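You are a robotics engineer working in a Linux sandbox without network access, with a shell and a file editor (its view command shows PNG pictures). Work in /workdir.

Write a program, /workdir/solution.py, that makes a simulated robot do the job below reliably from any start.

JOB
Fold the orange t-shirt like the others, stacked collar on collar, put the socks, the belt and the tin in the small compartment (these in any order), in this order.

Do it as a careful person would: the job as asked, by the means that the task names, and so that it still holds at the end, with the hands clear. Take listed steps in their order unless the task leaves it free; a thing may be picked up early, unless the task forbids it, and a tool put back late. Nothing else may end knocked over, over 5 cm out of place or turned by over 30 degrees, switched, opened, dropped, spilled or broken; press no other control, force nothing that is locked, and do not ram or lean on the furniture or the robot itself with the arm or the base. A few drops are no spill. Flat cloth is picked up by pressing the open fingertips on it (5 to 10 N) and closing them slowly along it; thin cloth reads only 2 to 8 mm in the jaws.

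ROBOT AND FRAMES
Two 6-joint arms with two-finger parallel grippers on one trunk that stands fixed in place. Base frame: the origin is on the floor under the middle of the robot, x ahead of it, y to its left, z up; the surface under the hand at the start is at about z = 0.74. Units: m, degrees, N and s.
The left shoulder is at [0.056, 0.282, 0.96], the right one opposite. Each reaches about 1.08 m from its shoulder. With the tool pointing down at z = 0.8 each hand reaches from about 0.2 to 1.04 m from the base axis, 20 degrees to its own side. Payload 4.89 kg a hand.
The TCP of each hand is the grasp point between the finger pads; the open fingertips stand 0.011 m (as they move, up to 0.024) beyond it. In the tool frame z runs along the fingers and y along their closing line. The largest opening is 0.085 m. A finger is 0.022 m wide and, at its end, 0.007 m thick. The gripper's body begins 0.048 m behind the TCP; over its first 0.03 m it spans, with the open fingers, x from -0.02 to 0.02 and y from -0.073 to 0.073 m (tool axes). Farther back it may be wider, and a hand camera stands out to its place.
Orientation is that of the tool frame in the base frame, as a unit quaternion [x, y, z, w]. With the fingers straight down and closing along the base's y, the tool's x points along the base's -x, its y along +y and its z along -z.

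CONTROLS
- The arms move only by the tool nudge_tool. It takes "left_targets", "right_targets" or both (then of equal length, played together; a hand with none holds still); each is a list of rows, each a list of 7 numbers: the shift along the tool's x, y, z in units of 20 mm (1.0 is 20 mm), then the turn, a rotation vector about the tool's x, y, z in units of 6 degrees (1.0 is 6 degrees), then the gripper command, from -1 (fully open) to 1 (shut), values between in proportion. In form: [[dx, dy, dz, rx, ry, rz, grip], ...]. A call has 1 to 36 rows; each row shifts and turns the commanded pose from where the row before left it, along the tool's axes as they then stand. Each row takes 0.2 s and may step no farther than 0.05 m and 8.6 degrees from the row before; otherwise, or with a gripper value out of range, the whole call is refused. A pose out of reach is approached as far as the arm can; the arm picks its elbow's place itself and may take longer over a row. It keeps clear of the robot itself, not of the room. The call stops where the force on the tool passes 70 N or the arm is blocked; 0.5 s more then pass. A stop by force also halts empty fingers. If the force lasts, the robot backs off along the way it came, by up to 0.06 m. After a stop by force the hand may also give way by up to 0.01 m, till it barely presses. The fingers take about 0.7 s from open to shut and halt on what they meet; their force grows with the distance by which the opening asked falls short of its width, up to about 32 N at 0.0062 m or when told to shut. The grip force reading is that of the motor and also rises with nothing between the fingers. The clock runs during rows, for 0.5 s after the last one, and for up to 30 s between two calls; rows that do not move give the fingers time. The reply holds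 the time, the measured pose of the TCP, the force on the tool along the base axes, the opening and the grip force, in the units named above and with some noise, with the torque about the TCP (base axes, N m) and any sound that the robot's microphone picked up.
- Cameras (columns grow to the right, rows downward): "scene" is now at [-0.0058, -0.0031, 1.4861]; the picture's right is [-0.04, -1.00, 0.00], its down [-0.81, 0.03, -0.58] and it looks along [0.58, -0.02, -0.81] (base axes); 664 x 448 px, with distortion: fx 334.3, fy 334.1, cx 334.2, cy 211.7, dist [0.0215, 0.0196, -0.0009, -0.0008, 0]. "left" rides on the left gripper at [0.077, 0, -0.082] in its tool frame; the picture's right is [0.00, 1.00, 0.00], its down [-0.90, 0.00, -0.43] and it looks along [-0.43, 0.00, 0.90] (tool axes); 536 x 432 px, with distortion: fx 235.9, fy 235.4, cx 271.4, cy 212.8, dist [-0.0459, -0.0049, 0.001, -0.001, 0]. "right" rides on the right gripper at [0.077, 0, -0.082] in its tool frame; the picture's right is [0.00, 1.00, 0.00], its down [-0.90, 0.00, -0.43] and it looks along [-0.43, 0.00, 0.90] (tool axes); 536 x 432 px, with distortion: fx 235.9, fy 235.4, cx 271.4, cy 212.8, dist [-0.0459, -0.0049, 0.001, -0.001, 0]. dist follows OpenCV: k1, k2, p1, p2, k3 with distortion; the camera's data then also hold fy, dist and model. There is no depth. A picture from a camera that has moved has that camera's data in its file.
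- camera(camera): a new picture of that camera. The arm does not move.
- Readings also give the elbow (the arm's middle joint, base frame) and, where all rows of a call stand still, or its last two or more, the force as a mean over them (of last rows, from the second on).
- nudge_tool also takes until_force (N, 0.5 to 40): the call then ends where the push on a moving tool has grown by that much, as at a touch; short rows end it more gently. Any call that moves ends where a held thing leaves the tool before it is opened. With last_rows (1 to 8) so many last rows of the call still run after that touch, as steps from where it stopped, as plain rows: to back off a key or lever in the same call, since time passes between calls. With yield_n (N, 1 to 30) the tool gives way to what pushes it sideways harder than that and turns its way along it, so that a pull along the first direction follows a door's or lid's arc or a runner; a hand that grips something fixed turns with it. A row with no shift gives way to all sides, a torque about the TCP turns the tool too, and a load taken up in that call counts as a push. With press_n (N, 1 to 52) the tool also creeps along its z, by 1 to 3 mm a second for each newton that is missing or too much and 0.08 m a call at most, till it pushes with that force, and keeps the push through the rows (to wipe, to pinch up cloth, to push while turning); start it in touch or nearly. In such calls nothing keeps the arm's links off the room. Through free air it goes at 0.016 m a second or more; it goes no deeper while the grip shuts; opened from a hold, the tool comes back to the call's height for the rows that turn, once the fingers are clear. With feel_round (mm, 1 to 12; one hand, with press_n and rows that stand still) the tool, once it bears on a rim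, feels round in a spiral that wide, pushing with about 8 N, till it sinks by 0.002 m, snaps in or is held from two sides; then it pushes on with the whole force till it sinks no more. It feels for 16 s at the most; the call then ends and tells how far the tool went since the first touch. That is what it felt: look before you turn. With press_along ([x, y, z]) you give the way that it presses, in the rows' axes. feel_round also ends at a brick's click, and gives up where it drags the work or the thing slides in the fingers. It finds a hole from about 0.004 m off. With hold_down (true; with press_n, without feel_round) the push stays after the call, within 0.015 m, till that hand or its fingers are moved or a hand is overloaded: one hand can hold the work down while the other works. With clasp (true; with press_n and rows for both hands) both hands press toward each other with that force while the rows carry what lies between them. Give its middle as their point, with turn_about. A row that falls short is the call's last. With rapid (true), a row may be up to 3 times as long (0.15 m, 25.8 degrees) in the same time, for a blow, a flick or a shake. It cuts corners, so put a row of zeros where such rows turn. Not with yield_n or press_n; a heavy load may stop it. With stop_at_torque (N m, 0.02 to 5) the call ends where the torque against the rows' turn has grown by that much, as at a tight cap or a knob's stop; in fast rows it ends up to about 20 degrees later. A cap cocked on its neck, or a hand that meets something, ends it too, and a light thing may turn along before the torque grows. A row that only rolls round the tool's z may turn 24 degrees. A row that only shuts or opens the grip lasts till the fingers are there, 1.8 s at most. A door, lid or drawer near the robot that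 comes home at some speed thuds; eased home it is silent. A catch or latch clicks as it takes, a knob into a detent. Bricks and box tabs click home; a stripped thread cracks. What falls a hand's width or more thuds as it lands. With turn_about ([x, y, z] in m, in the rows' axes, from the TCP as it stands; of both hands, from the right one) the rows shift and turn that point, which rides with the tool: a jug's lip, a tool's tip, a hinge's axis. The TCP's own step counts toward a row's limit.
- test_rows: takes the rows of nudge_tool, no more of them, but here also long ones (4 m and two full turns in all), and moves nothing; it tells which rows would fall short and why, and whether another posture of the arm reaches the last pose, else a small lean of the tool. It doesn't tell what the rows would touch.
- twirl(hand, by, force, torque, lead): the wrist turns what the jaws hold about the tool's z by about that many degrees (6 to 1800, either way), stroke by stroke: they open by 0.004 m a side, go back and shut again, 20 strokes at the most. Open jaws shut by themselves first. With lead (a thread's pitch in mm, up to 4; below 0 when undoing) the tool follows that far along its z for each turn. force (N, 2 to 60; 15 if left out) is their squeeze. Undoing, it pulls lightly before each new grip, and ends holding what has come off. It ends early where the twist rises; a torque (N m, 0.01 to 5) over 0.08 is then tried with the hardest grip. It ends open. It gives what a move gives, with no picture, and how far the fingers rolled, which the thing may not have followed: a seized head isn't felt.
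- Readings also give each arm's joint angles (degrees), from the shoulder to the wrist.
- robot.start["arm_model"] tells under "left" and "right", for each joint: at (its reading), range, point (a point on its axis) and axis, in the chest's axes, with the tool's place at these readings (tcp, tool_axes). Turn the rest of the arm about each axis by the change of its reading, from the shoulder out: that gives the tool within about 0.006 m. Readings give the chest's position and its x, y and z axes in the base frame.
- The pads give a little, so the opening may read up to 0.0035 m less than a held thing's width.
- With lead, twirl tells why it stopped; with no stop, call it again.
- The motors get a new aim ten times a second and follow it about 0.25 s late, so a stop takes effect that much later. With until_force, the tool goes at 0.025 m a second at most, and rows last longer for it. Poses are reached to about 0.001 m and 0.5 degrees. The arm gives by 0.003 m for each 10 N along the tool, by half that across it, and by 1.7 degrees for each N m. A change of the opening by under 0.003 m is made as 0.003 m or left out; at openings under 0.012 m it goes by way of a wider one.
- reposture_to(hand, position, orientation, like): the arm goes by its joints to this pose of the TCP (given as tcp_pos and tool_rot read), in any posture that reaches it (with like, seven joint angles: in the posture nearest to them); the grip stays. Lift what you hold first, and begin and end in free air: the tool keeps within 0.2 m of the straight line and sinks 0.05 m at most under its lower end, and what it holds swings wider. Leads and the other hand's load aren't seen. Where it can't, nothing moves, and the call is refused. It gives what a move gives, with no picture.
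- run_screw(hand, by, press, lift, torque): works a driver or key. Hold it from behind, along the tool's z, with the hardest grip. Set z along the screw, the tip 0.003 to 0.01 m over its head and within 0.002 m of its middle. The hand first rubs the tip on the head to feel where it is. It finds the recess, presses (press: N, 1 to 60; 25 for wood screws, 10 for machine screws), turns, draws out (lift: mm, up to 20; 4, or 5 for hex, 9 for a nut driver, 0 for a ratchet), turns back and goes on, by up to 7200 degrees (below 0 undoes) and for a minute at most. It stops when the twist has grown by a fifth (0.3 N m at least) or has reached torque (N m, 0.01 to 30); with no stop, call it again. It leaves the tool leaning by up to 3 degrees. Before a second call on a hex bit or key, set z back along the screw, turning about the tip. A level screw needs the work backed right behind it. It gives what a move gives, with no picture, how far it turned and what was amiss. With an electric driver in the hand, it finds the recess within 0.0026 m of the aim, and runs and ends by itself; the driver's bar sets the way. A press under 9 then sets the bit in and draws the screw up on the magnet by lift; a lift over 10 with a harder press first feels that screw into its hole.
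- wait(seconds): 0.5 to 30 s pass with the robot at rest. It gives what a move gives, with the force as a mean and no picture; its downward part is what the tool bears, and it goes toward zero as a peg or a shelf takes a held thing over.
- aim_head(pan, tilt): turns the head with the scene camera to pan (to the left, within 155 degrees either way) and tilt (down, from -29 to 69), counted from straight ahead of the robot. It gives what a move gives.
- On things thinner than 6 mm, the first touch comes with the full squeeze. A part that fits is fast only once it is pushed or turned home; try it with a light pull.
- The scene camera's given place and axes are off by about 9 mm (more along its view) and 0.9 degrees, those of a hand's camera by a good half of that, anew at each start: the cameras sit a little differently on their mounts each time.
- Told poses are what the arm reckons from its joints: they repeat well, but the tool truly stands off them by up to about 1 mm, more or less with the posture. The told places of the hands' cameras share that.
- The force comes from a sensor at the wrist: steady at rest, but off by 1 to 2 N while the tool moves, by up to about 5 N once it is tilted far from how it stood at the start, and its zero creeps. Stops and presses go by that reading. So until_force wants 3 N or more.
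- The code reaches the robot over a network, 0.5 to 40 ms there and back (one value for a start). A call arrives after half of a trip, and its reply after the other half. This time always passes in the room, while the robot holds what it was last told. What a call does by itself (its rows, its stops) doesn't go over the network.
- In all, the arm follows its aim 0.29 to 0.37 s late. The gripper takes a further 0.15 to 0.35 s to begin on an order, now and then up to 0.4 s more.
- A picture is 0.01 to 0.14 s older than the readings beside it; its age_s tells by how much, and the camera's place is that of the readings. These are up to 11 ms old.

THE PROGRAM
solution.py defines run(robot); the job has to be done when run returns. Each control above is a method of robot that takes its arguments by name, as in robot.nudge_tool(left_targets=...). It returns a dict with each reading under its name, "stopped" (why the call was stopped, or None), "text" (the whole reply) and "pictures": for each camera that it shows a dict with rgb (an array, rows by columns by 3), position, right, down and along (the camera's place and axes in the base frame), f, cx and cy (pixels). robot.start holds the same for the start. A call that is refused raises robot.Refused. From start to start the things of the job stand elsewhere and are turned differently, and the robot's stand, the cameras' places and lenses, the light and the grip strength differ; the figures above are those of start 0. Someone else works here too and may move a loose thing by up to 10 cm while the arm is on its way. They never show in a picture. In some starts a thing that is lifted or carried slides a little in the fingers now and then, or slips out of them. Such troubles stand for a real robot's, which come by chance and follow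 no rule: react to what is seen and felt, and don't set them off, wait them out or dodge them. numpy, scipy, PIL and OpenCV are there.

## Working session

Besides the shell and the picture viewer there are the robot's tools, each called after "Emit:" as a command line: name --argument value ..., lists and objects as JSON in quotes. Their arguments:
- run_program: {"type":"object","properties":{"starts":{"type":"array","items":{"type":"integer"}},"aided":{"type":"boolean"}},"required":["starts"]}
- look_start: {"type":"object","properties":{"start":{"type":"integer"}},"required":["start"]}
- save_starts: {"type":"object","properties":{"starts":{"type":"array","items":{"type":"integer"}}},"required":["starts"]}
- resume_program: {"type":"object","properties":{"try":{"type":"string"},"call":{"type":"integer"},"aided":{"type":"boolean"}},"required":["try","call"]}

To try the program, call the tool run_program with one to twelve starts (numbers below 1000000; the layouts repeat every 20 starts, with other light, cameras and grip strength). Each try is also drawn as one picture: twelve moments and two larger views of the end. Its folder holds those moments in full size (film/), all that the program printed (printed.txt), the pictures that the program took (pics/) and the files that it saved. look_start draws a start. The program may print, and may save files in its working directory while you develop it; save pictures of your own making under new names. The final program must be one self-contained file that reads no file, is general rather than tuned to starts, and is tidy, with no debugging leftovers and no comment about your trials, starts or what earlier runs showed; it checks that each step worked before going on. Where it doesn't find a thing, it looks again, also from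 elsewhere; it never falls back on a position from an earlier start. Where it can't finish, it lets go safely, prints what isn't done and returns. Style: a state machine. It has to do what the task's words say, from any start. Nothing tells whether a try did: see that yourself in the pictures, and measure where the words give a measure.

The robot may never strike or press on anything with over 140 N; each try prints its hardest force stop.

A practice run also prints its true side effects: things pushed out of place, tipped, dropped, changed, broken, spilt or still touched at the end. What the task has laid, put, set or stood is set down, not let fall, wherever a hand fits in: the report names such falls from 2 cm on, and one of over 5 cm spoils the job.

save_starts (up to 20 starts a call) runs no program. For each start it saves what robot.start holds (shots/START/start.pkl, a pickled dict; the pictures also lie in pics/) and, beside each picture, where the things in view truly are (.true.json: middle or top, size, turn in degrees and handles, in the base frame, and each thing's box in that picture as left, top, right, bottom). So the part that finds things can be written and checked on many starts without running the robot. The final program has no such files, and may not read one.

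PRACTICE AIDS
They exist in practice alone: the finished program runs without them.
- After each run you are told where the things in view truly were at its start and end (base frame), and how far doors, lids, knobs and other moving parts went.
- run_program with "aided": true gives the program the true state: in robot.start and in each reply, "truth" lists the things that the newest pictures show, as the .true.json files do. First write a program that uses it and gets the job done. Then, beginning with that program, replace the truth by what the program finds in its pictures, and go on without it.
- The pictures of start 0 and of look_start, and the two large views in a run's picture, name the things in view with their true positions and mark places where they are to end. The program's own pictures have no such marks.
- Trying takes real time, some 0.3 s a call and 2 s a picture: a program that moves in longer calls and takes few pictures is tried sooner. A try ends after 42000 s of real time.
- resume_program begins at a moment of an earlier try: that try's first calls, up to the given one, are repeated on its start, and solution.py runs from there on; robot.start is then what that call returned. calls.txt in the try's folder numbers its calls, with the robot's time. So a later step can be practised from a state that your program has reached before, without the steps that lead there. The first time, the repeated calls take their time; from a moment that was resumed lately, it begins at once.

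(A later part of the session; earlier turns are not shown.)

```bash
cd /workdir/dev; cat job.py
```

```text
# ---------------------------------------------------------------- the job

class State(Enum):
    SURVEY = auto()         # find the box, the pile, the shirt and the free part of the table
    INSPECT = auto()        # see how the shirt lies
    OPEN = auto()           # lift it by two ends and lay it out
    SPREAD = auto()         # lift it by the hem and lay it flat
    FOLD_SIDE = auto()      # fold a side and its sleeve under
    CHECK_SIDE = auto()
    STACK = auto()          # fold the strip in half onto the pile
    CHECK_STACK = auto()
    CHECK_ITEMS = auto()    # see what the small compartment holds
    FETCH = auto()          # put the next item in
    DONE = auto()
    STUCK = auto()


# For each state: how often it may be entered, and where to go on after trouble in it.
RULES = {
    State.SURVEY: (3, State.SURVEY),
    State.INSPECT: (14, State.INSPECT),
    State.OPEN: (4, State.INSPECT),
    State.SPREAD: (6, State.INSPECT),
    State.FOLD_SIDE: (8, State.CHECK_SIDE),
    State.CHECK_SIDE: (14, State.CHECK_SIDE),
    State.STACK: (4, State.CHECK_STACK),
    State.CHECK_STACK: (6, State.CHECK_STACK),
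    State.CHECK_ITEMS: (16, State.CHECK_ITEMS),
    State.FETCH: (12, State.CHECK_ITEMS),
}


class Job:
    def __init__(self, robot):
        self.body = Body(robot)
        self.visits = Counter()
        self.pile = self.box = self.room = self.shirt = self.spine = None
        self.whereabouts = None     # where to look for the shirt
        self.sun_offset = 0.0       # how far the print's sun lies to the left of the shirt's middle
        self.items, self.boxed = {}, {}
        self.shirt_fault = "the shirt is not folded and stacked"

    def run(self):
        state, last = State.SURVEY, "it took too many tries"
        while state in RULES:
            tries, fallback = RULES[state]
            self.visits[state] += 1
            if self.visits[state] > tries:
                print(f"Giving up at {state.name}: {last}.")
                state = State.STUCK
                continue
            try:
                state = getattr(self, state.name.lower())()
            except Trouble as trouble:
                state, last = fallback, str(trouble)
                self.let_go()
        self.finish()

    def finish(self):
        try:
            self.body.travel(PARKED)
        except Trouble:
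            self.let_go()
        faults = [self.shirt_fault] if self.shirt_fault else []
        faults += [f"not in the small compartment: the {name}" for name in ITEMS if name not in self.boxed]
        print("Not done: " + "; ".join(faults) + "." if faults else "Done.")

    def let_go(self):
        """Lowers what the hands still hold, opens them and lifts them clear."""
        body = self.body
        for hand in HANDS:
            try:
                if body.holds(hand):
                    body.follow([{hand: ARMS[hand].leaning(moved(body.at(hand), TABLE + 0.008 - body.at(hand)[2]))}], until_force=4)
            except Trouble:
                pass
        for hand in HANDS:
            try:
                if body.at(hand)[2] < body.CRUISE - 0.06:
                    gap = np.clip(body.width(hand) + 0.012 * body.holds(hand), 0.03, FULL)
                    body.follow(withdrawal(body.stance([hand]), {hand: np.zeros(2)}, gap))
            except Trouble:
                pass

    # -- looking

    def on_table(self, xy):
        return (self.room.grid.read(self.room.edge, xy) > -0.02) & ~self.box.covers(xy)

    def sweep(self, shift):
        """Views of the whole table."""
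        views = []
        for x, y, z, yaw in ((0.42, 0.2, 1.1, 0), (0.55, 0.12, 1.08, -90), (0.55, 0.26, 1.08, 90), (0.62, 0.25, 1.0, 0)):
            views += self.body.look({h: pose((x + shift, SIDE[h] * (y + shift)), z, SIDE[h] * yaw) for h in HANDS})
        return views

    def look_down(self, xy, z, yaw=0.0):
        """A view of the left hand's camera from straight above a place."""
        return self.body.look({"left": pose(xy + unit(yaw) * 0.077, z, yaw), "right": PARKED["right"]}, ["left"])

    def observe(self):
        """Finds the shirt on the table, from more sides if it isn't wholly in sight or lies in a heap."""
        views, centre = [], self.whereabouts
        for ahead, apart, yaw in ((0.0, 0.1, -90), (-0.04, 0.12, 0), (0.08, 0.24, -90), (0.2, 0.12, 0)):
            middle = np.clip(centre + [ahead, 0], [0.36, -0.3], [0.75, 0.3])
            views += self.body.look({h: pose(middle + [0, SIDE[h] * apart], 1.06, SIDE[h] * yaw) for h in HANDS})
            shirt = Shirt(views, centre, self.room, self.on_table)
            if shirt.found and not shirt.cut and (shirt.area > 0.05 or len(views) > 4):
                break
            centre = shirt.centre if shirt.found else centre
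        if not shirt.found:
            views += self.sweep(0.05)
            centre = Shirt.find(views, self.on_table)
            if centre is None or not (shirt := Shirt(views, centre, self.room, self.on_table)).found:
                raise Trouble("the shirt is not to be seen")
        self.shirt, self.whereabouts = shirt, shirt.centre
        return shirt

    def find_box(self):
        """Looks at the box again. Returns the views."""
        views = []
        for back, z, yaw in ((0.0, 1.0, 0), (0.1, 1.1, -90), (-0.05, 1.1, 0)):
            views += self.look_down(self.box.slot(0) - [back, 0], z, yaw)
            if self.box.track(views):
                return views
        raise Trouble("the box is not to be seen")

    def find_items(self, views, centre, reach):
        """The items that views show round a place, away from the shirts."""
        grid = Grid(centre, reach, 0.002)
        allowed = (self.on_table(grid.xy) | self.box.covers(grid.xy) & (self.box.local(grid.xy)[..., 0] > -self.box.depth))
        if self.shirt:
            allowed &= ~self.shirt.covers(grid.xy)
        found = {name: Item.find(name, views, grid, allowed) for name in ITEMS}
        return {name: item for name, item in found.items() if item}

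    def take(self, grips, thick=0.002, enough=0.0027):
        """Pinches the shirt with both hands, if it still lies there, and makes sure of the hold."""
        if margin(stepped([grips, grips]), self.room) < -0.01:
            raise Trouble("the hands cannot get at the shirt")
        views = self.body.look(lifted(grips, 0.1))
        if min(self.shirt.still_at(view, q[:2]) for view, q in zip(views, grips.values())) < 0.25:
            raise Trouble("the shirt has been moved")
        self.body.pinch(grips, thick, enough)

    # -- the states; each returns the next

    def survey(self):
        views = self.sweep(0.05 * (self.visits[State.SURVEY] - 1))
        balance(views)
        place = Pile.find(views)
        if place is None:
            raise Trouble("the pile of shirts is not to be seen")
        views += self.look_down(place - [0.02, 0], 1.05)
        calibrate(views)
        self.pile, self.room = Pile(views, place), Room(views)
        self.box = Box(views, self.pile)
        if self.box.contrast < Box.FAINT:
            raise Trouble("the box is not to be seen")
        self.whereabouts = Shirt.find(views, self.on_table)
        if self.whereabouts is None or not (shirt := Shirt(views, self.whereabouts, self.room, self.on_table)).found:
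            raise Trouble("the shirt is not to be seen")
        self.shirt = shirt
        self.room.furnish(shirt, self.box)
        self.body.room = self.room
        self.items = self.find_items(views, self.box.far, (0.4, 0.45))
        return self.assess()

    def inspect(self):
        self.observe()
        return self.assess()

    def assess(self):
        """What the shirt needs next, as it lies unfolded."""
        shirt = self.shirt
        corners = shirt.hem() if shirt.area > 0.05 else None
        if corners is None:
            return State.OPEN
        if shirt.sun is None:
            return State.SPREAD
        tail = corners.mean(0)
        neck = shirt.neck(heading(shirt.sun - tail))
        yaw = heading(neck - tail)
        back, self.sun_offset = (shirt.sun - neck) @ turned(yaw)
        self.spine = Spine(shirt, neck + unit(yaw) * back, yaw)
        waist = np.median((self.spine.extents[1] + self.spine.extents[-1])[:12])
        short = max(WIDTH - waist, LENGTH - norm(neck - tail), CHEST + back)
        askew = abs(nearest(heading(corners[1] - corners[0]) + 90 - yaw, 0))
        leeway = 1 + 0.5 * max(0, self.visits[State.SPREAD] - 1)
        return State.FOLD_SIDE if short < 0.018 * leeway and askew < 7 * leeway and -40 < yaw < 55 else State.SPREAD

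    def open(self):
        body = self.body
        choices = [end_grips(ends, self.shirt.centre) for ends in self.shirt.ends()]
        choices = [grips for grips in choices if margin(stepped([grips, grips]), self.room) > 0.005]
        if not choices:
            raise Trouble("the shirt shows no ends to take it by")
        grips = choices[max(0, self.visits[State.OPEN] - 2) % len(choices)]
        plans = [plan_sleeve_lay(self.room, backward) for backward in (False, True)]
        self.take(grips, 0.004, 0.002)
        raised = reachable(lifted(grips, 0.05, 0.0))
        shown = pair(np.clip(self.shirt.centre, [0.42, -0.15], [0.55, 0.15]), 0, SLEEVE_SPAN - 0.01, TABLE + 0.35)
        body.carry([raised] + swing(raised, shown))
        backward = shows_print(body.view("scene"), *(body.at(hand)[:3] for hand in HANDS)) < 0.002
        self.whereabouts, lay = plans[int(backward)]
        body.carry(swing(shown, lay[0]) + lay[:1])
        body.set_down(lay[1:])
        return State.INSPECT

    def spread(self):
        body, corners = self.body, self.shirt.hem()
        up = heading(corners[1] - corners[0]) + 90
        swapped = abs(nearest(up, 0)) > 112
        repeat = self.visits[State.SPREAD] % 2 == 0 and abs(nearest(up, 0)) < 45
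        grips, twists = hem_grips(corners, swapped, 0.03 * repeat)      # further in, a turned corner can fall open
        middle, facing, span = bearings(grips)
        taut = span + np.clip(WIDTH - norm(corners[1] - corners[0]), 0.0, 0.02)
        centre, lay = plan_hem_lay(self.room, swapped == (self.shirt.sun is not None), twists, taut)
        self.take(grips)
        high = pair(middle + unit(up) * 0.2, facing, span, TABLE + 0.4, twists, unit(up) * 15)
        self.whereabouts = centre
        body.carry([reachable(lifted(grips, 0.04, 0.0)), high] + swing(high, lay[0]) + lay[:1] * 2)
        body.set_down(lay[1:])
        return State.INSPECT

    def unfolded(self):
        """The sides that still stick out."""
        return [side for side in (1, -1) if self.spine.extents[side].max() > max(FOLD_LINE) + 0.025]

    def fold_side(self):
        body, sides = self.body, self.unfolded()
        shoulder, hem = self.spine.fold_ends(sides[0])
        (grips, up, down), _ = best_side_fold(self.room, shoulder, hem, sides[0], FOLD_DRAG[2 - len(sides)])
        self.take(grips)
        body.carry(up, 0.035)
        body.set_down(down, 0.035)
        return State.CHECK_SIDE

    def check_side(self):
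        shirt, yaw = self.observe(), self.spine.yaw
        if shirt.sun is None:
            return self.assess()
        self.spine = spine = Spine(shirt, shirt.sun - self.sun_offset * unit(yaw + 90), yaw)
        sides = self.unfolded()
        if spine.length < LENGTH - 0.05 or len(sides) == 2:
            return self.assess()
        if sides:
            tail = spine.place(spine.bottom, sides[0] * (FOLD_LINE[1] - spine.edge(-sides[0], spine.bottom)))
            self.spine = Spine.through(shirt, tail, spine.origin)
            return State.FOLD_SIDE if self.unfolded() else State.STACK
        self.spine = Spine.through(shirt, spine.middle(spine.bottom), spine.middle(0.0))
        return State.STACK

    def stack(self):
        body, spine, pile = self.body, self.spine, self.pile
        self.find_box()
        upper = (spine.length + OVERLAP) / 2
        along = spine.top - upper
        grips = half_grips(self.room, spine.middle(along), spine.yaw, spine.edge(1, along) + spine.edge(-1, along))
        lay = half_lay(pile, bearings(grips)[2], upper)
        raised = reachable(lifted(grips, lay[0]["left"][2] - TABLE, 0.0))
        self.take(grips, 0.005, 0.004)
        body.carry([raised] + swing(raised, lay[0]) + lay[:1] * 2, 0.04)
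        body.set_down(lay[1:], 0.03)
        return State.CHECK_STACK

    def check_stack(self):
        pile = self.pile
        views = [view for side in (1, -1)
                 for view in self.look_down(pile.centre + side * 0.12 * unit(pile.yaw + 90), 1.05, pile.yaw - 90 * side)]
        packet = Shirt(views, pile.centre, self.room, lambda xy: self.box.covers(xy, 0.06), pile.top + 0.01, 0.25)
        if not packet.found:
            return State.CHECK_SIDE
        self.shirt = None
        outline_ = (packet.ring - pile.centre) @ turned(pile.yaw)
        size = np.array([pile.length, pile.width])
        self.misfit = np.array([outline_.min(0) + size / 2, outline_.max(0) - size / 2, np.ptp(outline_, axis=0) - size])
        self.shirt_fault = None if np.abs(self.misfit).max() < 0.025 else "the shirt does not lie square on the pile"
        return State.CHECK_ITEMS

    def check_items(self):
        seen = self.find_items(self.find_box(), self.box.slot(0), (0.2, 0.25))
        self.items.update(seen)
        self.boxed = {name: item for name, item in seen.items() if self.box.holds(item.centre)}
        return State.DONE if len(self.boxed) == len(ITEMS) else State.FETCH

    def fetch(self):
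        body, box = self.body, self.box
        name = next(name for name in ITEMS if name not in self.boxed)
        seen = {}
        if name in self.items:
            place = self.items[name].centre
            seen = self.find_items(self.look_down(place, 0.96), place, (0.2, 0.2))
        if name not in seen:
            self.items.pop(name, None)
            self.items.update(self.find_items(self.sweep(0.02 * (self.visits[State.FETCH] % 4)), (0.62, 0.1), (0.45, 0.7)))
            raise Trouble(f"the {name} was not where it had been")
        self.items.update(seen)
        item = seen.pop(name)
        grip = item_grip(item, seen.values(), box)
        again = self.find_items(body.look({"left": moved(grip, 0.09)}), item.centre, (0.12, 0.12)).get(name)
        if not again or norm(again.centre - item.centre) > 0.012:
            raise Trouble(f"the {name} has been moved")
        body.follow([{"left": moved(grip, rise)} for rise in (0.05, 0.032)])
        if not body.follow([{"left": grip}], until_force=5):
            raise Trouble(f"the fingers met something beside the {name}")
        body.follow([{"left": moved(grip, gap=0.0)}])
        held = body.width("left")
        if held < 0.015:
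            body.follow([{"left": grip}])
            raise Trouble(f"the fingers missed the {name}")
        up = moved(grip, CARRY, gap=0.0)
        u, v = box.local(item.centre)
        beside = ARMS["left"].leaning(moved(up, shift=unit(box.yaw) * max(0.0, -box.depth / 2 - u)))
        slot = grip_at("left", box.free_slot(self.boxed.values()), box.yaw, 0.0, grip[2])
        way = [{"left": q} for q in (up, beside, moved(slot, CARRY))]
        body.follow(way, 0.04)
        body.follow([{"left": moved(slot, -0.004)}], until_force=4)
        if body.at("left")[2] > slot[2] + 0.02:
            body.follow(way[::-1], 0.04)
            raise Trouble(f"the {name} met the rim")
        body.follow(withdrawal(body.stance(["left"]), {"left": np.zeros(2)}, held + 0.012))
        return State.CHECK_ITEMS


def run(robot):
    Job(robot).run()
```

```bash
cd /workdir/dev; cat cloth.py; cat moves.py
```

```text
# ---------------------------------------------------------------- the shirt

class Shirt:
    """The orange shirt as it lies: its outline, and the sun of its print where that shows."""

    def __init__(self, views, centre, room, allowed, z=TABLE + 0.003, reach=0.42):
        self.grid = grid = Grid(centre, (reach, reach), 0.002)
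        plans = [v.plan(grid, z) for v in views]
        self.image, seen = mosaic(views, grid, z)
        seen &= allowed(grid.xy)
        core = largest(opened(is_orange(self.image) & seen, 2))
        self.found = core.sum() * grid.cell ** 2 > 0.008
        if not self.found:
            return
        whole, known = seen.copy(), np.zeros(grid.shape, bool)
        for view, (image, valid) in zip(views, plans):
            red, blue = tint(image, 0.6)
            if (core & valid).sum() > 300 and (level := np.median((red - blue)[core & valid])) > 0.5:
                hidden = room.hides(view, grid.xy, z)
                cloth = (red - blue > 0.38 * level) & (~hidden | grown(is_orange(image), 2)) | ~valid
                whole &= ndimage.binary_fill_holes(closed(cloth | hidden, 1) & seen)
                known |= ndimage.binary_fill_holes(closed(cloth, 1) & seen) & valid
        self.mask = ndimage.binary_fill_holes(largest(opened(whole & known, 2)))
        self.found = self.mask.sum() > core.sum() / 2
        if not self.found:
            return
        self.cut = (grown(self.mask, 2) & ~np.any([valid for _, valid in plans], 0)).any()
        self.area = self.mask.sum() * grid.cell ** 2
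        self.centre = grid.xy[self.mask].mean(0)
        ring = outline(grid, self.mask)
        walk = np.r_[0, np.cumsum(norm(np.diff(ring, axis=0)))]
        ring = np.stack([np.interp(np.arange(0, walk[-1], 0.002), walk, c) for c in ring.T], 1)
        self.ring = ndimage.gaussian_filter1d(ring, 1.0, axis=0, mode="wrap")
        sun = grid.xy[largest(opened(is_yellow(self.image) & closed(self.mask, 15), 1))]
        self.sun = sun.mean(0) if len(sun) * grid.cell ** 2 > 0.0004 else None

    @staticmethod
    def find(views, allowed):
        """Roughly where the shirt is, or None."""
        grid = Grid((0.62, 0.05), (0.45, 0.75), 0.005)
        image, seen = mosaic(views, grid, TABLE + 0.01)
        cloth = largest(opened(is_orange(image) & seen & allowed(grid.xy), 1))
        return grid.xy[cloth].mean(0) if cloth.sum() * grid.cell ** 2 > 0.008 else None

    def covers(self, xy):
        return self.grid.read(np.float32(self.mask), xy) > 0.5

    def still_at(self, view, xy):
        """The share of the cloth round a place that a new view shows where it was."""
        grid = Grid(xy, (0.05, 0.05), 0.004)
        image, valid = view.plan(grid, TABLE + 0.003)
        now, before = is_orange(image) & valid, self.covers(grid.xy) & valid
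        return (now & before).sum() / max((now | before).sum(), 1)

    def corners(self, span, least):
        """Indices of the outline's convex corners, and the turn (degrees) at each point of it."""
        ahead, behind = np.roll(self.ring, -span, 0) - self.ring, self.ring - np.roll(self.ring, span, 0)
        turn = np.degrees(np.arctan2(behind[:, 0] * ahead[:, 1] - behind[:, 1] * ahead[:, 0], (ahead * behind).sum(1)))
        return np.flatnonzero((turn == ndimage.maximum_filter1d(turn, span + 1, mode="wrap")) & (turn > least)), turn

    def stretch(self, start, stop):
        return self.ring[np.arange(start, stop) % len(self.ring)]

    def hem(self):
        """The hem's two corners, the left one first as seen from the hem toward the collar, or None."""
        picks, _ = self.corners(20, 42)
        best, least = None, 1.0
        for i, j in ((i, j) for i in picks for j in picks if 0.23 < norm(self.ring[j] - self.ring[i]) < 0.345):
            a, b = self.tip(i), self.tip(j)
            axes = turned(heading(b - a))
            edge = (self.stretch(i + 10, i + (j - i) % len(self.ring) - 10) - a) @ axes
            first, second = (self.stretch(i - 70, i - 10) - a) @ axes, (self.stretch(j + 10, j + 70) - b) @ axes
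            cost = np.abs(edge[:, 1]).mean() / 0.04 + abs(norm(b - a) - 0.31) / 0.2
            cost += (np.abs(first[:, 0]).mean() + np.abs(second[:, 0]).mean()) / 0.08
            if self.sun is not None:
                across, up = (self.sun - (a + b) / 2) @ axes
                cost += abs(across) / 0.2 + max(0.0, 0.22 - up) / 0.06
            if cost < least:
                best, least = np.array([a, b]), cost
        self.cost = least
        return best

    def tip(self, k):
        """A corner as the meeting of the edges beside it, as far as that lies near the cloth."""
        sides = self.stretch(k - 40, k - 12), self.stretch(k + 13, k + 41)
        normals = np.array([np.linalg.eigh(np.cov(s.T))[1][:, 0] for s in sides])
        if abs(np.linalg.det(normals)) < 0.6:
            return self.ring[k]
        beyond = np.linalg.solve(normals, [n @ s.mean(0) for n, s in zip(normals, sides)]) - self.ring[k]
        return self.ring[k] + beyond * min(1.0, 0.011 / max(norm(beyond), 1e-6))

    def ends(self):
        """Pairs of corners, the sharpest and farthest apart first; each corner with the way it points."""
        picks, turn = self.corners(10, 35)
        ways = {k: self.ring[k] - (self.stretch(k - 14, k - 13)[0] + self.stretch(k + 14, k + 15)[0]) / 2 for k in picks}
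        pairs = sorted(((i, j) for i in picks for j in picks if i < j),
                       key=lambda p: -norm(self.ring[p[0]] - self.ring[p[1]]) - 0.0004 * np.minimum(turn[[*p]], 75).sum())
        return [[(self.ring[k], ways[k] / norm(ways[k])) for k in pair] for pair in pairs]

    def reach(self, start, way):
        """How far the cloth extends from a point within it."""
        steps = np.arange(0, 0.5, 0.001)
        inside = self.grid.read(ndimage.gaussian_filter(np.float32(self.mask), 1.0), start + steps[:, None] * way)
        return crossing(steps, inside, 0.5) or 0.0

    def extents(self, origin, yaw, side, stations):
        """How far the cloth extends to one side of a line, at stations along it."""
        return np.array([self.reach(origin + u * unit(yaw), side * unit(yaw + 90)) for u in stations])

    def neck(self, yaw):
        """The middle of the top edge, found by the symmetry of the collar and the shoulders."""
        sun, axes = self.sun, turned(yaw)
        u, v = ((self.ring - sun) @ axes).T
        lanes = np.arange(-0.11, 0.1101, 0.002)
        top = np.array([u[np.abs(v - lane) < 0.002].max(initial=0.0) for lane in lanes])
        offsets = np.arange(-0.07, 0.0701, 0.002)
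        costs = []
        for shift in np.arange(-0.03, 0.0301, 0.001):
            odd = np.interp(shift + offsets, lanes, top) - np.interp(shift - offsets, lanes, top)
            slope = odd @ offsets / (offsets @ offsets)
            costs.append((np.mean((odd - slope * offsets) ** 2) + (0.1 * shift) ** 2, shift))
        shift = min(costs)[1]
        return sun + axes @ [top[np.abs(lanes - shift) < 0.012].mean(), shift]


def straight(stations, values):
    """A line through values that pays no heed to a few strays: its coefficients, slope first."""
    return least_squares(lambda c: np.polyval(c, stations) - values, [0.0, np.median(values)],
                         loss="soft_l1", f_scale=0.002).x


class Spine:
    """The middle line of the shirt, face up, and its sides' distances from it."""

    def __init__(self, shirt, origin, yaw):
        self.shirt, self.origin, self.yaw = shirt, origin, yaw
        self.top, self.bottom = shirt.reach(origin, unit(yaw)), -shirt.reach(origin, -unit(yaw))
        self.length = self.top - self.bottom
        self.stations = np.linspace(self.bottom + 0.03, self.top - 0.035, 24)
        self.extents = {side: shirt.extents(origin, yaw, side, self.stations) for side in (1, -1)}
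        self.edges = {side: straight(self.stations, self.extents[side]) for side in (1, -1)}

    @staticmethod
    def through(shirt, tail, origin):
        return Spine(shirt, origin, heading(origin - tail))

    def place(self, along, across=0.0):
        return self.origin + turned(self.yaw) @ [along, across]

    def edge(self, side, along):
        return np.polyval(self.edges[side], along)

    def middle(self, along):
        """The place halfway between the two sides."""
        return self.place(along, (self.edge(1, along) - self.edge(-1, along)) / 2)

    def bulge(self, side):
        """How far anything sticks out of a side's straight edge."""
        return (self.extents[side] - self.edge(side, self.stations)).max()

    def fold_ends(self, side):
        """Where to pinch for a side fold: at the shoulder, and at the hem."""
        shoulder, hem = self.place(self.top - 0.024, side * FOLD_LINE[0]), self.place(self.bottom, side * FOLD_LINE[1])
        middle, way = (shoulder + hem) / 2, (shoulder - hem) / norm(shoulder - hem)
        ahead = min(norm(shoulder - middle), self.shirt.reach(middle, way) - 0.016)
        return middle + way * ahead, middle - way * (self.shirt.reach(middle, -way) - HEM_INSET[0])


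def shows_print(view, left, right):
    """How much (m2) of the shirt that hangs between two points shows a colour other than its own."""
    across, drop = np.meshgrid(np.linspace(-0.05, 1.05, 140), np.linspace(-0.06, 0.24, 100))
    points = left + across[..., None] * (right - left)
    uv = view.pixels(points[..., :2], points[..., 2:] - drop[..., None])
    red, blue = tint(cv2.remap(view.rgb, uv[..., 0], uv[..., 1], cv2.INTER_LINEAR), 0.8)
    warmth = (red - blue) / max(np.percentile(red - blue, 75), 0.3)
    return ((warmth < 0.35) & ndimage.binary_fill_holes(closed(warmth > 0.55, 2))).mean() * 1.1 * norm(right - left) * 0.3


# ---------------------------------------------------------------- ways to move cloth

PINCH, PRESS = 0.036, 7             # opening before a pinch (m), and the push on the cloth (N)
LENGTH, WIDTH, CHEST = 0.41, 0.322, 0.123   # the flat shirt's body, and from its neck to the print's sun
SLEEVE_SPAN = 0.38                  # between the hands, when they hold it by the sleeves' ends
HEM_INSET = 0.018, 0.02             # a pinch at a hem corner: in from the hem, in from the side
FOLD_LINE = 0.074, 0.076            # a side fold's distance from the middle: at the shoulder, at the hem
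FOLD_RISE, FOLD_TILT, FOLD_DRAG = 0.18, 20, (0.02, 0.007)
HALF_INSET, HALF_GAP = 0.015, 0.055 # the pinch for the half fold: in from the strip's edges, and its opening
OVERLAP = 0.024                     # how much longer the strip's upper half is than its lower one
CARRY = 0.044                       # how high an item is lifted: just over the box's rim
GATHER = 0.015                      # how much of the cloth's length a pinch takes up on either side


def lifted(stance, rise, gap=None):
    return {hand: moved(q, rise, gap=gap) for hand, q in stance.items()}


def reachable(stance):
    return {hand: ARMS[hand].leaning(q) for hand, q in stance.items()}


def grip_at(hand, xy, yaw, gap=PINCH, z=TABLE, lean=(0.0, 0.0)):
    """A pose for a pinch; it leans only across the jaws, so that both fingertips touch."""
    return ARMS[hand].leaning(ARMS[hand].unwound(pose(xy, z, yaw, lean, gap)), unit(yaw))


def pair(middle, facing, span, z, twists=(0, 0), lean=(0.0, 0.0)):
    """Both hands side by side, shut; each is turned from the way they face by its twist."""
    outward = {hand: SIDE[hand] * unit(facing + 90) for hand in HANDS}
    return reachable({hand: pose(middle + outward[hand] * span / 2, z, facing + twist, lean - outward[hand] * splay(span))
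                      for hand, twist in zip(HANDS, twists)})


def bearings(stance):
    """The middle between the hands, the way they face and their distance."""
    left, right = (stance[hand][:2] for hand in HANDS)
    return (left + right) / 2, nearest(heading(left - right) - 90, 0), norm(left - right)


def swing(start, goal):
    """Stances that lead both hands from one stance to another, the line between them turning evenly."""
    (m0, f0, s0), (m1, f1, s1) = bearings(start), bearings(goal)
    path = []
    for k in np.linspace(0, 1, 3 + int(abs(f1 - f0) / 25))[1:-1]:
        stance = {hand: start[hand] + k * (goal[hand] - start[hand]) for hand in HANDS}
        for hand, q in stance.items():
            q[:2] = m0 + k * (m1 - m0) + SIDE[hand] * (s0 + k * (s1 - s0)) / 2 * unit(f0 + k * (f1 - f0) + 90)
        path.append(reachable(stance))
    return path + [goal]


def withdrawal(stance, away, gap=0.03, unlean=0.0):
    """Opens the fingers and draws them out of what they held, upward and each hand its own way."""
    path = [lifted(stance, 0.0, gap)]
    for rise, out, part in ((0.004, 0.004, 0), (0.015, 0.015, 0), (0.045, 0.03, 0.5), (0.085, 0.03, 1)):
        keep = np.r_[np.ones(4), np.full(2, 1 - unlean * part), 1]
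        path.append(reachable({hand: moved(q, rise, away[hand] * out, gap) * keep for hand, q in stance.items()}))
    return path


def end_grips(ends, centre):
    """Pinches on two corners that stick out of a heap, the jaws closing toward its middle."""
    ends = sorted(ends, key=lambda end: -end[0][1])
    facing = heading(ends[0][0] - ends[1][0]) - 90
    grips = {}
    for hand, (tip, way) in zip(HANDS, ends):
        out = (tip - centre) / norm(tip - centre)
        grips[hand] = grip_at(hand, tip - 0.026 * (way + out) / norm(way + out), nearest(heading(out) - 90, facing, 180))
    return grips


def sleeve_lay(centre, yaw, backward):
    """From hanging by the sleeves to lying with the collar toward yaw, and away."""
    facing = nearest(yaw + 180 * backward, 0)
    path = [pair(centre + unit(yaw) * along, facing, SLEEVE_SPAN - slack, TABLE + high)
            for along, high, slack in ((-0.16, 0.33, 0.01), (-0.15, 0.29, 0.0), (0.13, 0.015, 0.0))]
    return path + withdrawal(path[-1], {hand: 0.7 * SIDE[hand] * unit(facing + 90) for hand in HANDS}, 0.04)


def hem_grips(corners, swapped=False, inward=0.0):
    """Pinches on the hem, near its corners, the jaws closing across it; and the hands' twists."""
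    way = heading(corners[1] - corners[0])
    points = corners + np.outer([1, -1], unit(way)) * (HEM_INSET[1] + inward) + unit(way + 90) * HEM_INSET[0]
    left, right = points[::-1] if swapped else points
    facing = nearest(heading(left - right) - 90, 0)
    twists = (90, 90) if facing < -50 else (-90, -90) if facing > 50 else (-90, 90)
    return {hand: grip_at(hand, xy, facing + twist) for hand, xy, twist in zip(HANDS, (left, right), twists)}, twists


def hem_lay(centre, yaw, backward, twists, span):
    """From hanging by the hem to lying with the collar toward yaw, and away; the collar lands first."""
    facing, way = nearest(yaw + 180 * backward, 0), unit(yaw)
    path = [pair(centre + way * along, facing, span, TABLE + high, twists, way * lean)
            for along, high, lean in ((0.24, 0.45, 25), (0.22, 0.39, 25), (-0.14, 0.04, 15), (-0.19, 0.01, 10))]
    return path + withdrawal(path[-1], dict.fromkeys(HANDS, -0.5 * way))


def side_fold(shoulder, hem, side, far, drag):
    """Pinches on a fold line, the way up and inward till the flap hangs, and the way back that lays it under."""
    yaw = heading(shoulder - hem)
    out = unit(yaw + 90 * side)
    grips = {hand: grip_at(hand, shoulder if hand == far else hem, yaw) for hand in HANDS}

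    def stance(rise, inward, tilt=0.0):
        return reachable({hand: moved(q, rise, unit(yaw) * (0.002 if hand == far else -0.002) - out * (GATHER + inward), 0.0)
                          - pose((0, 0), 0, 0, out * tilt * FOLD_TILT) for hand, q in grips.items()})

    up = [stance(0.03, 0.012), stance(0.6 * FOLD_RISE, 0.42 * FOLD_RISE)] + [stance(FOLD_RISE, 0.8 * FOLD_RISE)] * 3
    down = [stance(0.5 * FOLD_RISE, 0.35 * FOLD_RISE, 0.4), stance(0.03, 0.012 - drag, 0.8), stance(0.012, -drag, 1.0)]
    return grips, up, down + withdrawal(down[-1], dict.fromkeys(HANDS, out), 0.028, 0.6)


def half_grips(room, middle, yaw, width):
    """Pinches on both edges of the strip, the jaws closing along it; the hands lean only to keep clear."""
    span, left = max(width - 2 * HALF_INSET, 0.12), unit(yaw + 90)
    choices = [{hand: grip_at(hand, middle + SIDE[hand] * span / 2 * left, yaw - 90 * SIDE[hand], HALF_GAP,
                              lean=left * (lean - SIDE[hand] * splay(span))) for hand in HANDS} for lean in (0, 8, -8, 16, -16)]
    return max(choices, key=lambda grips: min(0.01, margin(stepped([grips, grips]), room)))


def splay(span):
    """How far (degrees) hands this close together lean apart."""
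    return max(0.0, 200 * (0.15 - span))


def half_lay(pile, span, upper):
    """From hanging double over the pile's collar to lying on it, and away; upper is from the pinch to the collar."""
    way, left = unit(pile.yaw), unit(pile.yaw + 90)
    hang, end = upper - HALF_GAP / 2, 0.018 - pile.length / 2

    def lay(lean, apart):
        def stance(along, high, part):
            both = pair(pile.centre + way * along, pile.yaw, span, pile.top + high, (-90, 90), way * lean * part)
            return reachable({**both, "right": both["right"] + pose((0, 0), 0, 0, left * apart * part)})

        path = [stance(0.125, hang + 0.05, 0), stance(0.11, hang + 0.005, 0), stance(end + 0.02, 0.04, 0.8), stance(end, 0.016, 1)]
        away = {hand: -way * (0.25 + np.tan(np.radians(q[4:6] @ way))) for hand, q in path[-1].items()}
        return path + withdrawal(path[-1], away)[:-1] + [lifted(stance(0.05, 0.11, 0), 0.0, 0.03)]

    choices = [lay(lean, apart) for apart in (0, 8, 16, 24) for lean in (15, 0, -12, -22, -32)]
    return max(choices, key=lambda path: min(0.012, margin(stepped(path))) - 0.001 * max(0, abs(path[3]["left"][4:6] @ left) - 8))


def item_grip(item, others, box):
    """The left hand's pose round an item: the jaws along its length if it has one, clear of its neighbours."""
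    yaws = item.yaw - 90 + np.arange(0, 360, 180 if item.length > 1.3 * item.width else 15)
    grips = [grip_at("left", item.centre, yaw, min(item.length + 0.024, FULL), TABLE + 0.008) for yaw in yaws]

    def merit(q):
        tips = q[:2] + np.outer([1, -1], unit(q[3] + 90)) * (q[6] / 2 + 0.005)
        gaps = [norm(tips - other.centre).min() - other.length / 2 for other in others]
        gaps += [reach for reach in (0.0, 0.005, 0.01, 0.015, 0.02) if box.covers(tips, reach).any()]
        return min(gaps + [0.025, ARMS["left"].slack(q)[0] + 0.017]) - 0.00004 * abs(q[3] - box.yaw) - 0.0005 * norm(q[4:6])
    return max(grips, key=merit)


# ---------------------------------------------------------------- where to lay it

def footprint(*half):
    """Points all over a shape that is the same on both sides, given by the corners of one."""
    corners = np.vstack([half, np.array(half)[::-1] * [1, -1]])
    rim = np.vstack([np.linspace(a, b, int(norm(b - a) / 0.02) + 1, endpoint=False)
                     for a, b in zip(corners, np.roll(corners, -1, 0))])
    return np.vstack([rim, rim[::2] / 2])


BY_SLEEVES = footprint((-0.18, 0.18), (0.08, 0.17), (0.1, 0.21), (0.14, 0.21))
BY_HEM = footprint((-0.23, 0.165), (0.04, 0.16), (0.05, 0.19), (0.15, 0.19), (0.19, 0.155), (0.22, 0.06))


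def strain(room, *paths):
    """How awkward paths are: 0 when the hands stay fairly upright and well clear of all limits."""
    worst = 0.0
    for path in paths:
        rows = stepped(path[:1] + path, 0.08, 25)
        lean = max(norm(r[:, 4:6]).max() for r in rows.values())
        worst = max(worst, 3 * max(0.0, 0.012 - margin(rows, room)) + 0.0005 * max(0.0, lean - 27))
    return worst


def best_place(room, shape, yaws, cost):
    """The centre and the heading at which a shape lies most clear of things, less what that costs the arms."""
    options = []
    for yaw in yaws:
        for x in np.arange(0.36, 0.8, 0.02):
            spots = np.c_[np.full(71, x), np.linspace(-0.35, 0.35, 71)]
            clear = room.room_for_cloth(spots[:, None] + shape @ turned(yaw).T)
            options.append((min(clear.max(), 0.025) + 0.1 * clear.max(), spots[clear.argmax()], yaw))
    best = (-np.inf, None, None)
    for clear, centre, yaw in sorted(options, key=lambda option: -option[0])[:120]:
        if clear > best[0]:
            best = max(best, (clear - cost(centre, yaw), centre, yaw), key=lambda option: option[0])
    return best[1:]


CROSSWISE = [side * yaw for side in (1, -1) for yaw in (75, 82, 90, 98)]


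def best_side_fold(room, shoulder, hem, side, drag):
    """The side fold with the handier of the two arms at the shoulder, and its strain."""
    folds = [side_fold(shoulder, hem, side, far, drag) for far in HANDS]
    costs = [strain(room, [grips] + up + down) + 0.0008 * max(norm(q[4:6]) for q in grips.values()) for grips, up, down in folds]
    return folds[np.argmin(costs)], min(costs)


def plan_sleeve_lay(room, backward):
    def cost(centre, yaw):
        corners = centre + np.array([[-0.15, 0.15], [-0.15, -0.15]]) @ turned(yaw).T
        turning = 0.0 if backward else 0.0003 * max(0, abs(yaw) - 30)
        return strain(room, sleeve_lay(centre, yaw, backward), [hem_grips(corners)[0]]) + turning
    centre, yaw = best_place(room, BY_SLEEVES, CROSSWISE if backward else range(-90, 91, 10), cost)
    return centre, sleeve_lay(centre, yaw, backward)


def plan_hem_lay(room, backward, twists, span):
    def cost(centre, yaw):
        total = strain(room, hem_lay(centre, yaw, backward, twists, span))
        if backward:
            return total
        total += strain(room, [half_grips(room, centre - 0.025 * unit(yaw), yaw, sum(FOLD_LINE))])
        for side in (1, -1):
            shoulder, hem = centre + np.array([[0.175, side * FOLD_LINE[0]], [-0.2, side * FOLD_LINE[1]]]) @ turned(yaw).T
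            total += best_side_fold(room, shoulder, hem, side, FOLD_DRAG[0])[1] / 2
        return total
    centre, yaw = best_place(room, BY_HEM, CROSSWISE if backward else range(-30, 46, 5), cost)
    return centre, hem_lay(centre, yaw, backward, twists, span)
```

```bash
cd /workdir/dev; cat dev.py var.py mkd.sh seq.sh v3.py t18.py; for s in 50 53 55 42 49 58 52 57 51 59 46 41; do echo == $s; grep -A0 "> check_side\|> fold_side" ../runs/012_start$s/log.txt | head -5 | cut -c1-260; done
```

```text
# ================================================================ dev only: logging and variants
import os, time, traceback
START = int(os.getcwd().split("start")[-1])
_LOG = open("log.txt", "a"); _T0 = time.time(); _N = [0]
np.set_printoptions(precision=3, suppress=True, linewidth=250)
def say(*a): print(*a, file=_LOG, flush=True)
_call = Body.call
def _logged(s, control, **kw):
    r = _call(s, control, **kw); _N[0] += 1
    if control == "camera":
        say(f"[{_N[0]:3d}] camera {kw['camera']}")
        for t in r.get("truth") or []:
            if t["name"] in ("orange t-shirt", "socks", "belt", "tin", "gift box"):
                k = {a: b for a, b in t.items() if a in ("centre", "corners", "top_z", "own_corners", "lies_open", "neck", "yaw", "tilt")}
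                if _last.get(t["name"]) != k: say("   TRUTH", t["name"], k)
                _last[t["name"]] = k
    else:
        n = len(kw.get("left_targets") or kw.get("right_targets") or [])
        st = s.stance()
        say(f"[{_N[0]:3d}] t={s.reading['time_s']:.1f} real={time.time()-_T0:.0f} n={n} {[k for k in kw if 'targets' not in k]} stop={r.get('stopped')} m={margin(stepped([st, st]), s.room):.3f}",
            *[f"| {h[0]} {st[h][:3]} {np.round(st[h][3:6])} F{np.round(s.force(h),1)} w={s.width(h)*1000:.1f}" for h in HANDS])
    return r
_last = {}
Body.call = _logged
def _wrap(owner, name, show):
    f = owner[name] if isinstance(owner, dict) else getattr(owner, name)
    def g(*a, **k):
        t = time.process_time(); r = f(*a, **k)
        try: say(f"  > {name} ({time.process_time()-t:.1f}s):", show(r, *a))
        except Exception as e: say("  >", name, "?", repr(e))
        return r
    if isinstance(owner, dict): owner[name] = g
    else: setattr(owner, name, g)
def _state(name):
    f = getattr(Job, name)
    def g(s):
        say("== STATE", name)
        try: return f(s)
        except Trouble as e: say("!! TROUBLE", e); raise
        except Exception: say("!! CRASH", traceback.format_exc()); raise
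    setattr(Job, name, g)
for _s in RULES: _state(_s.name.lower())
def _spine(p):
    return p and f"origin {p.origin} yaw {p.yaw:.1f} top {p.top:.3f} len {p.length:.3f} L {p.extents[1][::3]} R {p.extents[-1][::3]} max {p.extents[1].max():.3f} {p.extents[-1].max():.3f} bulge {p.bulge(1):.3f} {p.bulge(-1):.3f}"
def _assess(r, s):
    c = s.shirt.hem() if s.shirt.area > 0.05 else None
    return f"{r} area {s.shirt.area:.3f} cut {s.shirt.cut} sun {s.shirt.sun} off {s.sun_offset:.3f} hem {None if c is None else (c.ravel(), round(float(norm(c[1]-c[0])),3), round(heading(c[1]-c[0])+90))} {_spine(s.spine)}"
G = globals()
_wrap(Job, "assess", _assess)
_wrap(Job, "check_side", lambda r, s: f"{r} {_spine(s.spine)}")
_wrap(Job, "check_stack", lambda r, s: f"{r} misfit(min,max,size) {getattr(s, 'misfit', np.zeros(1)).ravel()}")
_wrap(Job, "survey", lambda r, s: f"pile {s.pile.centre} {s.pile.yaw:.1f} {s.pile.length:.3f} {s.pile.width:.3f} {s.pile.top:.3f} box {s.box.far} {s.box.yaw:.1f} {s.box.width:.3f} {s.box.depth:.3f} {s.box.contrast:.2f}")
_wrap(Job, "find_items", lambda r, *a: {n: f"{i.centre} {i.length:.3f}x{i.width:.3f} {i.yaw:.0f}" for n, i in r.items()})
_wrap(Box, "track", lambda r, s, v: f"{r} {s.contrast:.2f} {s.far} {s.yaw:.1f}")
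_wrap(Shirt, "still_at", lambda r, *a: round(r, 2))
_wrap(G, "shows_print", lambda r, *a: round(r, 4))
_wrap(G, "calibrate", lambda r, *a: round(r, 4))
_wrap(G, "best_place", lambda r, room, shape, yaws, cost: f"{r} room {room.room_for_cloth(r[0] + shape @ turned(r[1]).T):.3f} cost {cost(*r):.3f}")
_finish = Job.finish
def _side_views(s):
    say("== STATE finish")
    try:
        p = s.pile
        s.body.look({"left": pose(p.centre - 0.23 * unit(p.yaw + 90), 0.9, p.yaw + 90, unit(p.yaw + 90) * 25), "right": pose((0.5, -0.45), 1.06, 0, gap=FULL)}, ["left"])
    except Exception as e: say("side view failed", repr(e))
    _finish(s)
Job.finish = _side_views
_V = {53: dict(HALF_GAP=0.07), 55: dict(FOLD_LINE=(0.08, 0.078)), 42: dict(HALF_GAP=0.07), 49: dict(HALF_GAP=0.085), 58: dict(FOLD_LINE=(0.068, 0.08)),
      52: dict(FOLD_LINE=(0.08, 0.07)), 57: dict(HALF_INSET=0.008), 59: dict(FOLD_LINE=(0.08, 0.078), HALF_GAP=0.07), 46: dict(HALF_GAP=0.04), 41: dict(FOLD_LINE=(0.068, 0.07))}
G.update(_V.get(START, {})); say("variant", _V.get(START))
#!/bin/bash
cd /workdir/dev; ./mk.sh arm.py eye.py things.py cloth.py body.py moves.py job.py dev.py var.py
#!/bin/bash
r=$1; shift
for s in "$@"; do echo -n "$s: "; grep "== STATE\|!!" /workdir/runs/${r}_start$s/log.txt | sed 's/== STATE //; s/!! TROUBLE /!/; s/check_side/cs/; s/fold_side/FOLD/; s/inspect/i/; s/check_items/ci/' | cut -c1-24 | tr '\n' ' '; echo; done
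"""v3.py run state starts... : plan views of the pictures taken in the given state (first occurrence(s))"""
from lib import *
import re
m=module('arm','eye','things','cloth')
def parse(run,s):
    L=open(f'/workdir/runs/{run}_start{s}/log.txt').read().splitlines(); S=[]
    for l in L:
        if l.startswith('== STATE'): S.append(dict(name=l.split()[-1],pics=[],lines=[],truth=None))
        elif S:
            S[-1]['lines'].append(l); k=re.match(r'\[\s*(\d+)\] camera (\w+)',l)
            if k: S[-1]['pics'].append((int(k[1]),k[2]))
            if 'TRUTH orange' in l: S[-1]['truth']=eval(l.split('t-shirt ')[1])
    return S
def setup(run,s):
    V,c=views(m,run,s); S=parse(run,s)
    files=sorted(glob.glob(f'/workdir/runs/{run}_start{s}/pics/*.png')); files=[f for f in files if not os.path.basename(f).startswith('000')]
    k=0
    for st in S:
        st['views']=[]
        for n,cam in st['pics']:
            f=files[k]; k+=1; assert f.endswith(cam+'.png'),(f,cam); v=m.View(pic(f),c.get(cam) or m.Camera()); v.file=f; st['views'].append(v)
    W=S[0]['views']; m.balance(W[:8]); m.calibrate(W[:9])
    return S
if __name__=='__main__':
    run,state,half=sys.argv[1],sys.argv[2],float(sys.argv[3]); ims=[]
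    for s in sys.argv[4:]:
        S=setup(run,s); T=truth(int(s)); last=None
        for i,st in enumerate(S):
            last=st['truth'] or last
            if st['name'] in state.split(',') and st['views']:
                if st['name']=='check_stack':
                    p=T['folded t-shirt']; g=m.Grid(p['centre'],(half,half),half/150,m.nearest(p['yaw']+90,0,180)); im,_=m.mosaic(st['views'][:2],g,0.80)
                    im=np.uint8(np.clip(im,0,255)); a=np.int32(g.middle-np.array([0.1145,0.0945])/g.cell); b=np.int32(g.middle+np.array([0.1145,0.0945])/g.cell); cv2.rectangle(im,tuple(a[::-1].tolist()),tuple(b[::-1].tolist()),(0,0,255),1)
                else:
                    g=m.Grid(last['centre'],(half,half),half/130); im,_=m.mosaic(st['views'][:2],g,0.743)
                ims.append(label(up(im),f"{s}:{i}{st['name'][:8]}"))
    sheet(ims,4 if 'stack' in state else 5,'/tmp/a.png')
from v3 import *
def rebuild(run,s):
    S=setup(run,s); W=S[0]['views']; place=m.Pile.find(W[:8]); pile=m.Pile(W,place); room=m.Room(W); box=m.Box(W,pile)
    on=lambda xy:(room.grid.read(room.edge,xy)>-0.02)&~box.covers(xy)
    sh=m.Shirt(W,m.Shirt.find(W,on),room,on); room.furnish(sh,box); return S,pile,room,box,on
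if __name__=='__main__':
  ims=[]
  for s in sys.argv[2:]:
    S,pile,room,box,on=rebuild(sys.argv[1],s); last=None; out=[]
    for i,st in enumerate(S):
        last=st['truth'] or last
        if st['name']=='inspect' and st['views']:
            sh=m.Shirt(st['views'],last['centre'],room,on); c=sh.hem(); own=np.array(last['own_corners'])[:2,:2]
            err=None if c is None else round(float(min(m.norm(c-own).max(),m.norm(c[::-1]-own).max())),3)
            out.append(f"{i}:a{sh.area:.3f} c{sh.cost:.2f} e{err}")
            if (s,i) in (('90',4),('98',2),('98',12),('89',4),('98',6)):
                im=np.uint8(np.clip(sh.image,0,255)); cv2.polylines(im,[np.int32(sh.grid.cells(sh.ring)[:,::-1])],True,(0,0,255)); ims.append(label(up(im),f'{s}:{i}'))
    print(s,*out,sep=' | ')
  if ims: sheet(ims,3,'/tmp/a.png')
== 50
  > check_side (0.5s): State.OPEN origin [0.531 0.051] yaw 11.3 top 0.125 len 0.144 L [0.083 0.083 0.083 0.084 0.084 0.084 0.084 0.083] R [0.192 0.191 0.19  0.194 0.195 0.187 0.171 0.157] max 0.085 0.195 bulge 0.001 0.015
== 53
  > check_side (0.7s): State.SPREAD origin [ 0.679 -0.024] yaw 3.9 top 0.123 len 0.142 L [0.091 0.09  0.088 0.089 0.088 0.088 0.087 0.086] R [0.178 0.182 0.186 0.19  0.186 0.173 0.156 0.138] max 0.091 0.190 bulge 0.001 0.016
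--
  > check_side (0.5s): State.FOLD_SIDE origin [ 0.652 -0.024] yaw -5.7 top 0.119 len 0.404 L [0.075 0.077 0.078 0.078 0.078 0.077 0.078 0.079] R [0.164 0.164 0.164 0.161 0.159 0.157 0.172 0.182] max 0.080 0.184 bulge 0.002 0.017
--
  > check_side (0.7s): State.STACK origin [ 0.653 -0.019] yaw -4.7 top 0.116 len 0.416 L [0.076 0.076 0.076 0.078 0.078 0.077 0.077 0.079] R [0.073 0.075 0.077 0.079 0.079 0.077 0.078 0.078] max 0.079 0.080 bulge 0.001 0.003
== 55
  > check_side (0.6s): State.FOLD_SIDE origin [0.585 0.096] yaw 25.0 top 0.128 len 0.424 L [0.075 0.082 0.086 0.087 0.089 0.089 0.091 0.095] R [0.158 0.159 0.156 0.154 0.152 0.15  0.17  0.184] max 0.099 0.184 bulge 0.002 0.023
--
  > check_side (0.5s): State.OPEN origin [0.592 0.092] yaw 25.0 top 0.125 len 0.139 L [0.093 0.093 0.094 0.095 0.096 0.096 0.097 0.098] R [0.076 0.076 0.077 0.076 0.076 0.076 0.075 0.074] max 0.099 0.077 bulge 0.000 0.000
--
  > check_side (0.7s): State.FOLD_SIDE origin [0.596 0.108] yaw 26.9 top 0.107 len 0.421 L [0.08  0.079 0.08  0.083 0.085 0.087 0.088 0.089] R [0.144 0.147 0.15  0.154 0.155 0.192 0.185 0.184] max 0.089 0.192 bulge 0.001 0.023
== 42
  > check_side (0.5s): State.OPEN origin [ 0.655 -0.018] yaw -0.8 top 0.125 len 0.147 L [0.079 0.079 0.079 0.079 0.079 0.079 0.08  0.08 ] R [0.194 0.19  0.182 0.177 0.171 0.165 0.159 0.15 ] max 0.080 0.194 bulge 0.000 0.002
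--
  > check_side (0.6s): State.OPEN origin [ 0.638 -0.015] yaw 4.7 top 0.133 len 0.423 L [0.111 0.113 0.112 0.108 0.104 0.1   0.1   0.104] R [0.128 0.134 0.137 0.139 0.143 0.147 0.184 0.153] max 0.115 0.185 bulge 0.005 0.033
== 49
  > check_side (0.5s): State.OPEN origin [0.679 0.025] yaw 3.5 top 0.123 len 0.146 L [0.083 0.082 0.083 0.085 0.084 0.085 0.086 0.086] R [0.22  0.215 0.211 0.181 0.175 0.17  0.162 0.153] max 0.087 0.220 bulge 0.001 0.007
== 58
  > check_side (0.6s): State.SPREAD origin [ 0.682 -0.025] yaw 8.0 top 0.122 len 0.139 L [0.087 0.086 0.084 0.083 0.082 0.082 0.081 0.08 ] R [0.192 0.201 0.204 0.2   0.184 0.17  0.154 0.138] max 0.087 0.204 bulge 0.001 0.011
--
  > check_side (0.6s): State.SPREAD origin [ 0.676 -0.031] yaw 6.6 top 0.125 len 0.143 L [0.085 0.084 0.083 0.082 0.081 0.077 0.076 0.075] R [0.185 0.185 0.183 0.181 0.179 0.176 0.163 0.141] max 0.085 0.185 bulge 0.001 0.008
--
  > check_side (0.5s): State.OPEN origin [ 0.685 -0.019] yaw 2.2 top 0.128 len 0.144 L [0.079 0.079 0.079 0.078 0.078 0.077 0.076 0.075] R [0.174 0.177 0.178 0.178 0.176 0.174 0.164 0.144] max 0.079 0.178 bulge 0.001 0.006
== 52
  > check_side (0.3s): State.OPEN origin [0.608 0.013] yaw -8.1 top 0.125 len 0.150 L [0.085 0.086 0.086 0.086 0.086 0.085 0.086 0.085] R [0.17  0.173 0.175 0.179 0.182 0.184 0.181 0.162] max 0.087 0.184 bulge 0.001 0.005
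== 57
  > check_side (0.5s): State.OPEN origin [ 0.618 -0.057] yaw 3.0 top 0.122 len 0.142 L [0.087 0.087 0.086 0.087 0.087 0.087 0.086 0.086] R [0.177 0.18  0.184 0.186 0.18  0.182 0.18  0.161] max 0.087 0.186 bulge 0.001 0.005
== 51
  > check_side (0.6s): State.OPEN origin [ 0.679 -0.033] yaw -0.6 top 0.121 len 0.144 L [0.079 0.079 0.08  0.08  0.08  0.08  0.08  0.08 ] R [0.228 0.236 0.24  0.242 0.244 0.201 0.18  0.16 ] max 0.080 0.244 bulge 0.000 0.035
== 59
  > check_side (0.6s): State.FOLD_SIDE origin [ 0.575 -0.053] yaw -4.4 top 0.126 len 0.427 L [0.076 0.08  0.084 0.086 0.089 0.088 0.088 0.09 ] R [0.157 0.159 0.157 0.156 0.154 0.159 0.213 0.198] max 0.094 0.222 bulge 0.003 0.050
--
  > check_side (0.6s): State.STACK origin [ 0.579 -0.05 ] yaw -4.8 top 0.122 len 0.427 L [0.079 0.079 0.08  0.082 0.084 0.084 0.084 0.086] R [0.089 0.078 0.08  0.082 0.083 0.084 0.086 0.088] max 0.091 0.089 bulge 0.003 0.011
== 46
  > check_side (0.6s): State.FOLD_SIDE origin [ 0.516 -0.033] yaw -4.1 top 0.121 len 0.423 L [0.069 0.077 0.082 0.083 0.085 0.084 0.085 0.085] R [0.151 0.156 0.155 0.153 0.152 0.153 0.171 0.18 ] max 0.086 0.180 bulge 0.003 0.015
--
  > check_side (0.5s): State.OPEN origin [ 0.516 -0.041] yaw -4.1 top 0.117 len 0.136 L [0.085 0.084 0.084 0.083 0.083 0.082 0.082 0.081] R [0.068 0.067 0.068 0.068 0.067 0.066 0.066 0.067] max 0.085 0.068 bulge 0.001 0.001
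== 41
  > check_side (0.5s): State.OPEN origin [ 0.765 -0.022] yaw 0.3 top 0.122 len 0.146 L [0.072 0.072 0.072 0.072 0.072 0.074 0.074 0.074] R [0.169 0.177 0.182 0.186 0.188 0.178 0.176 0.158] max 0.074 0.188 bulge 0.001 0.009
```

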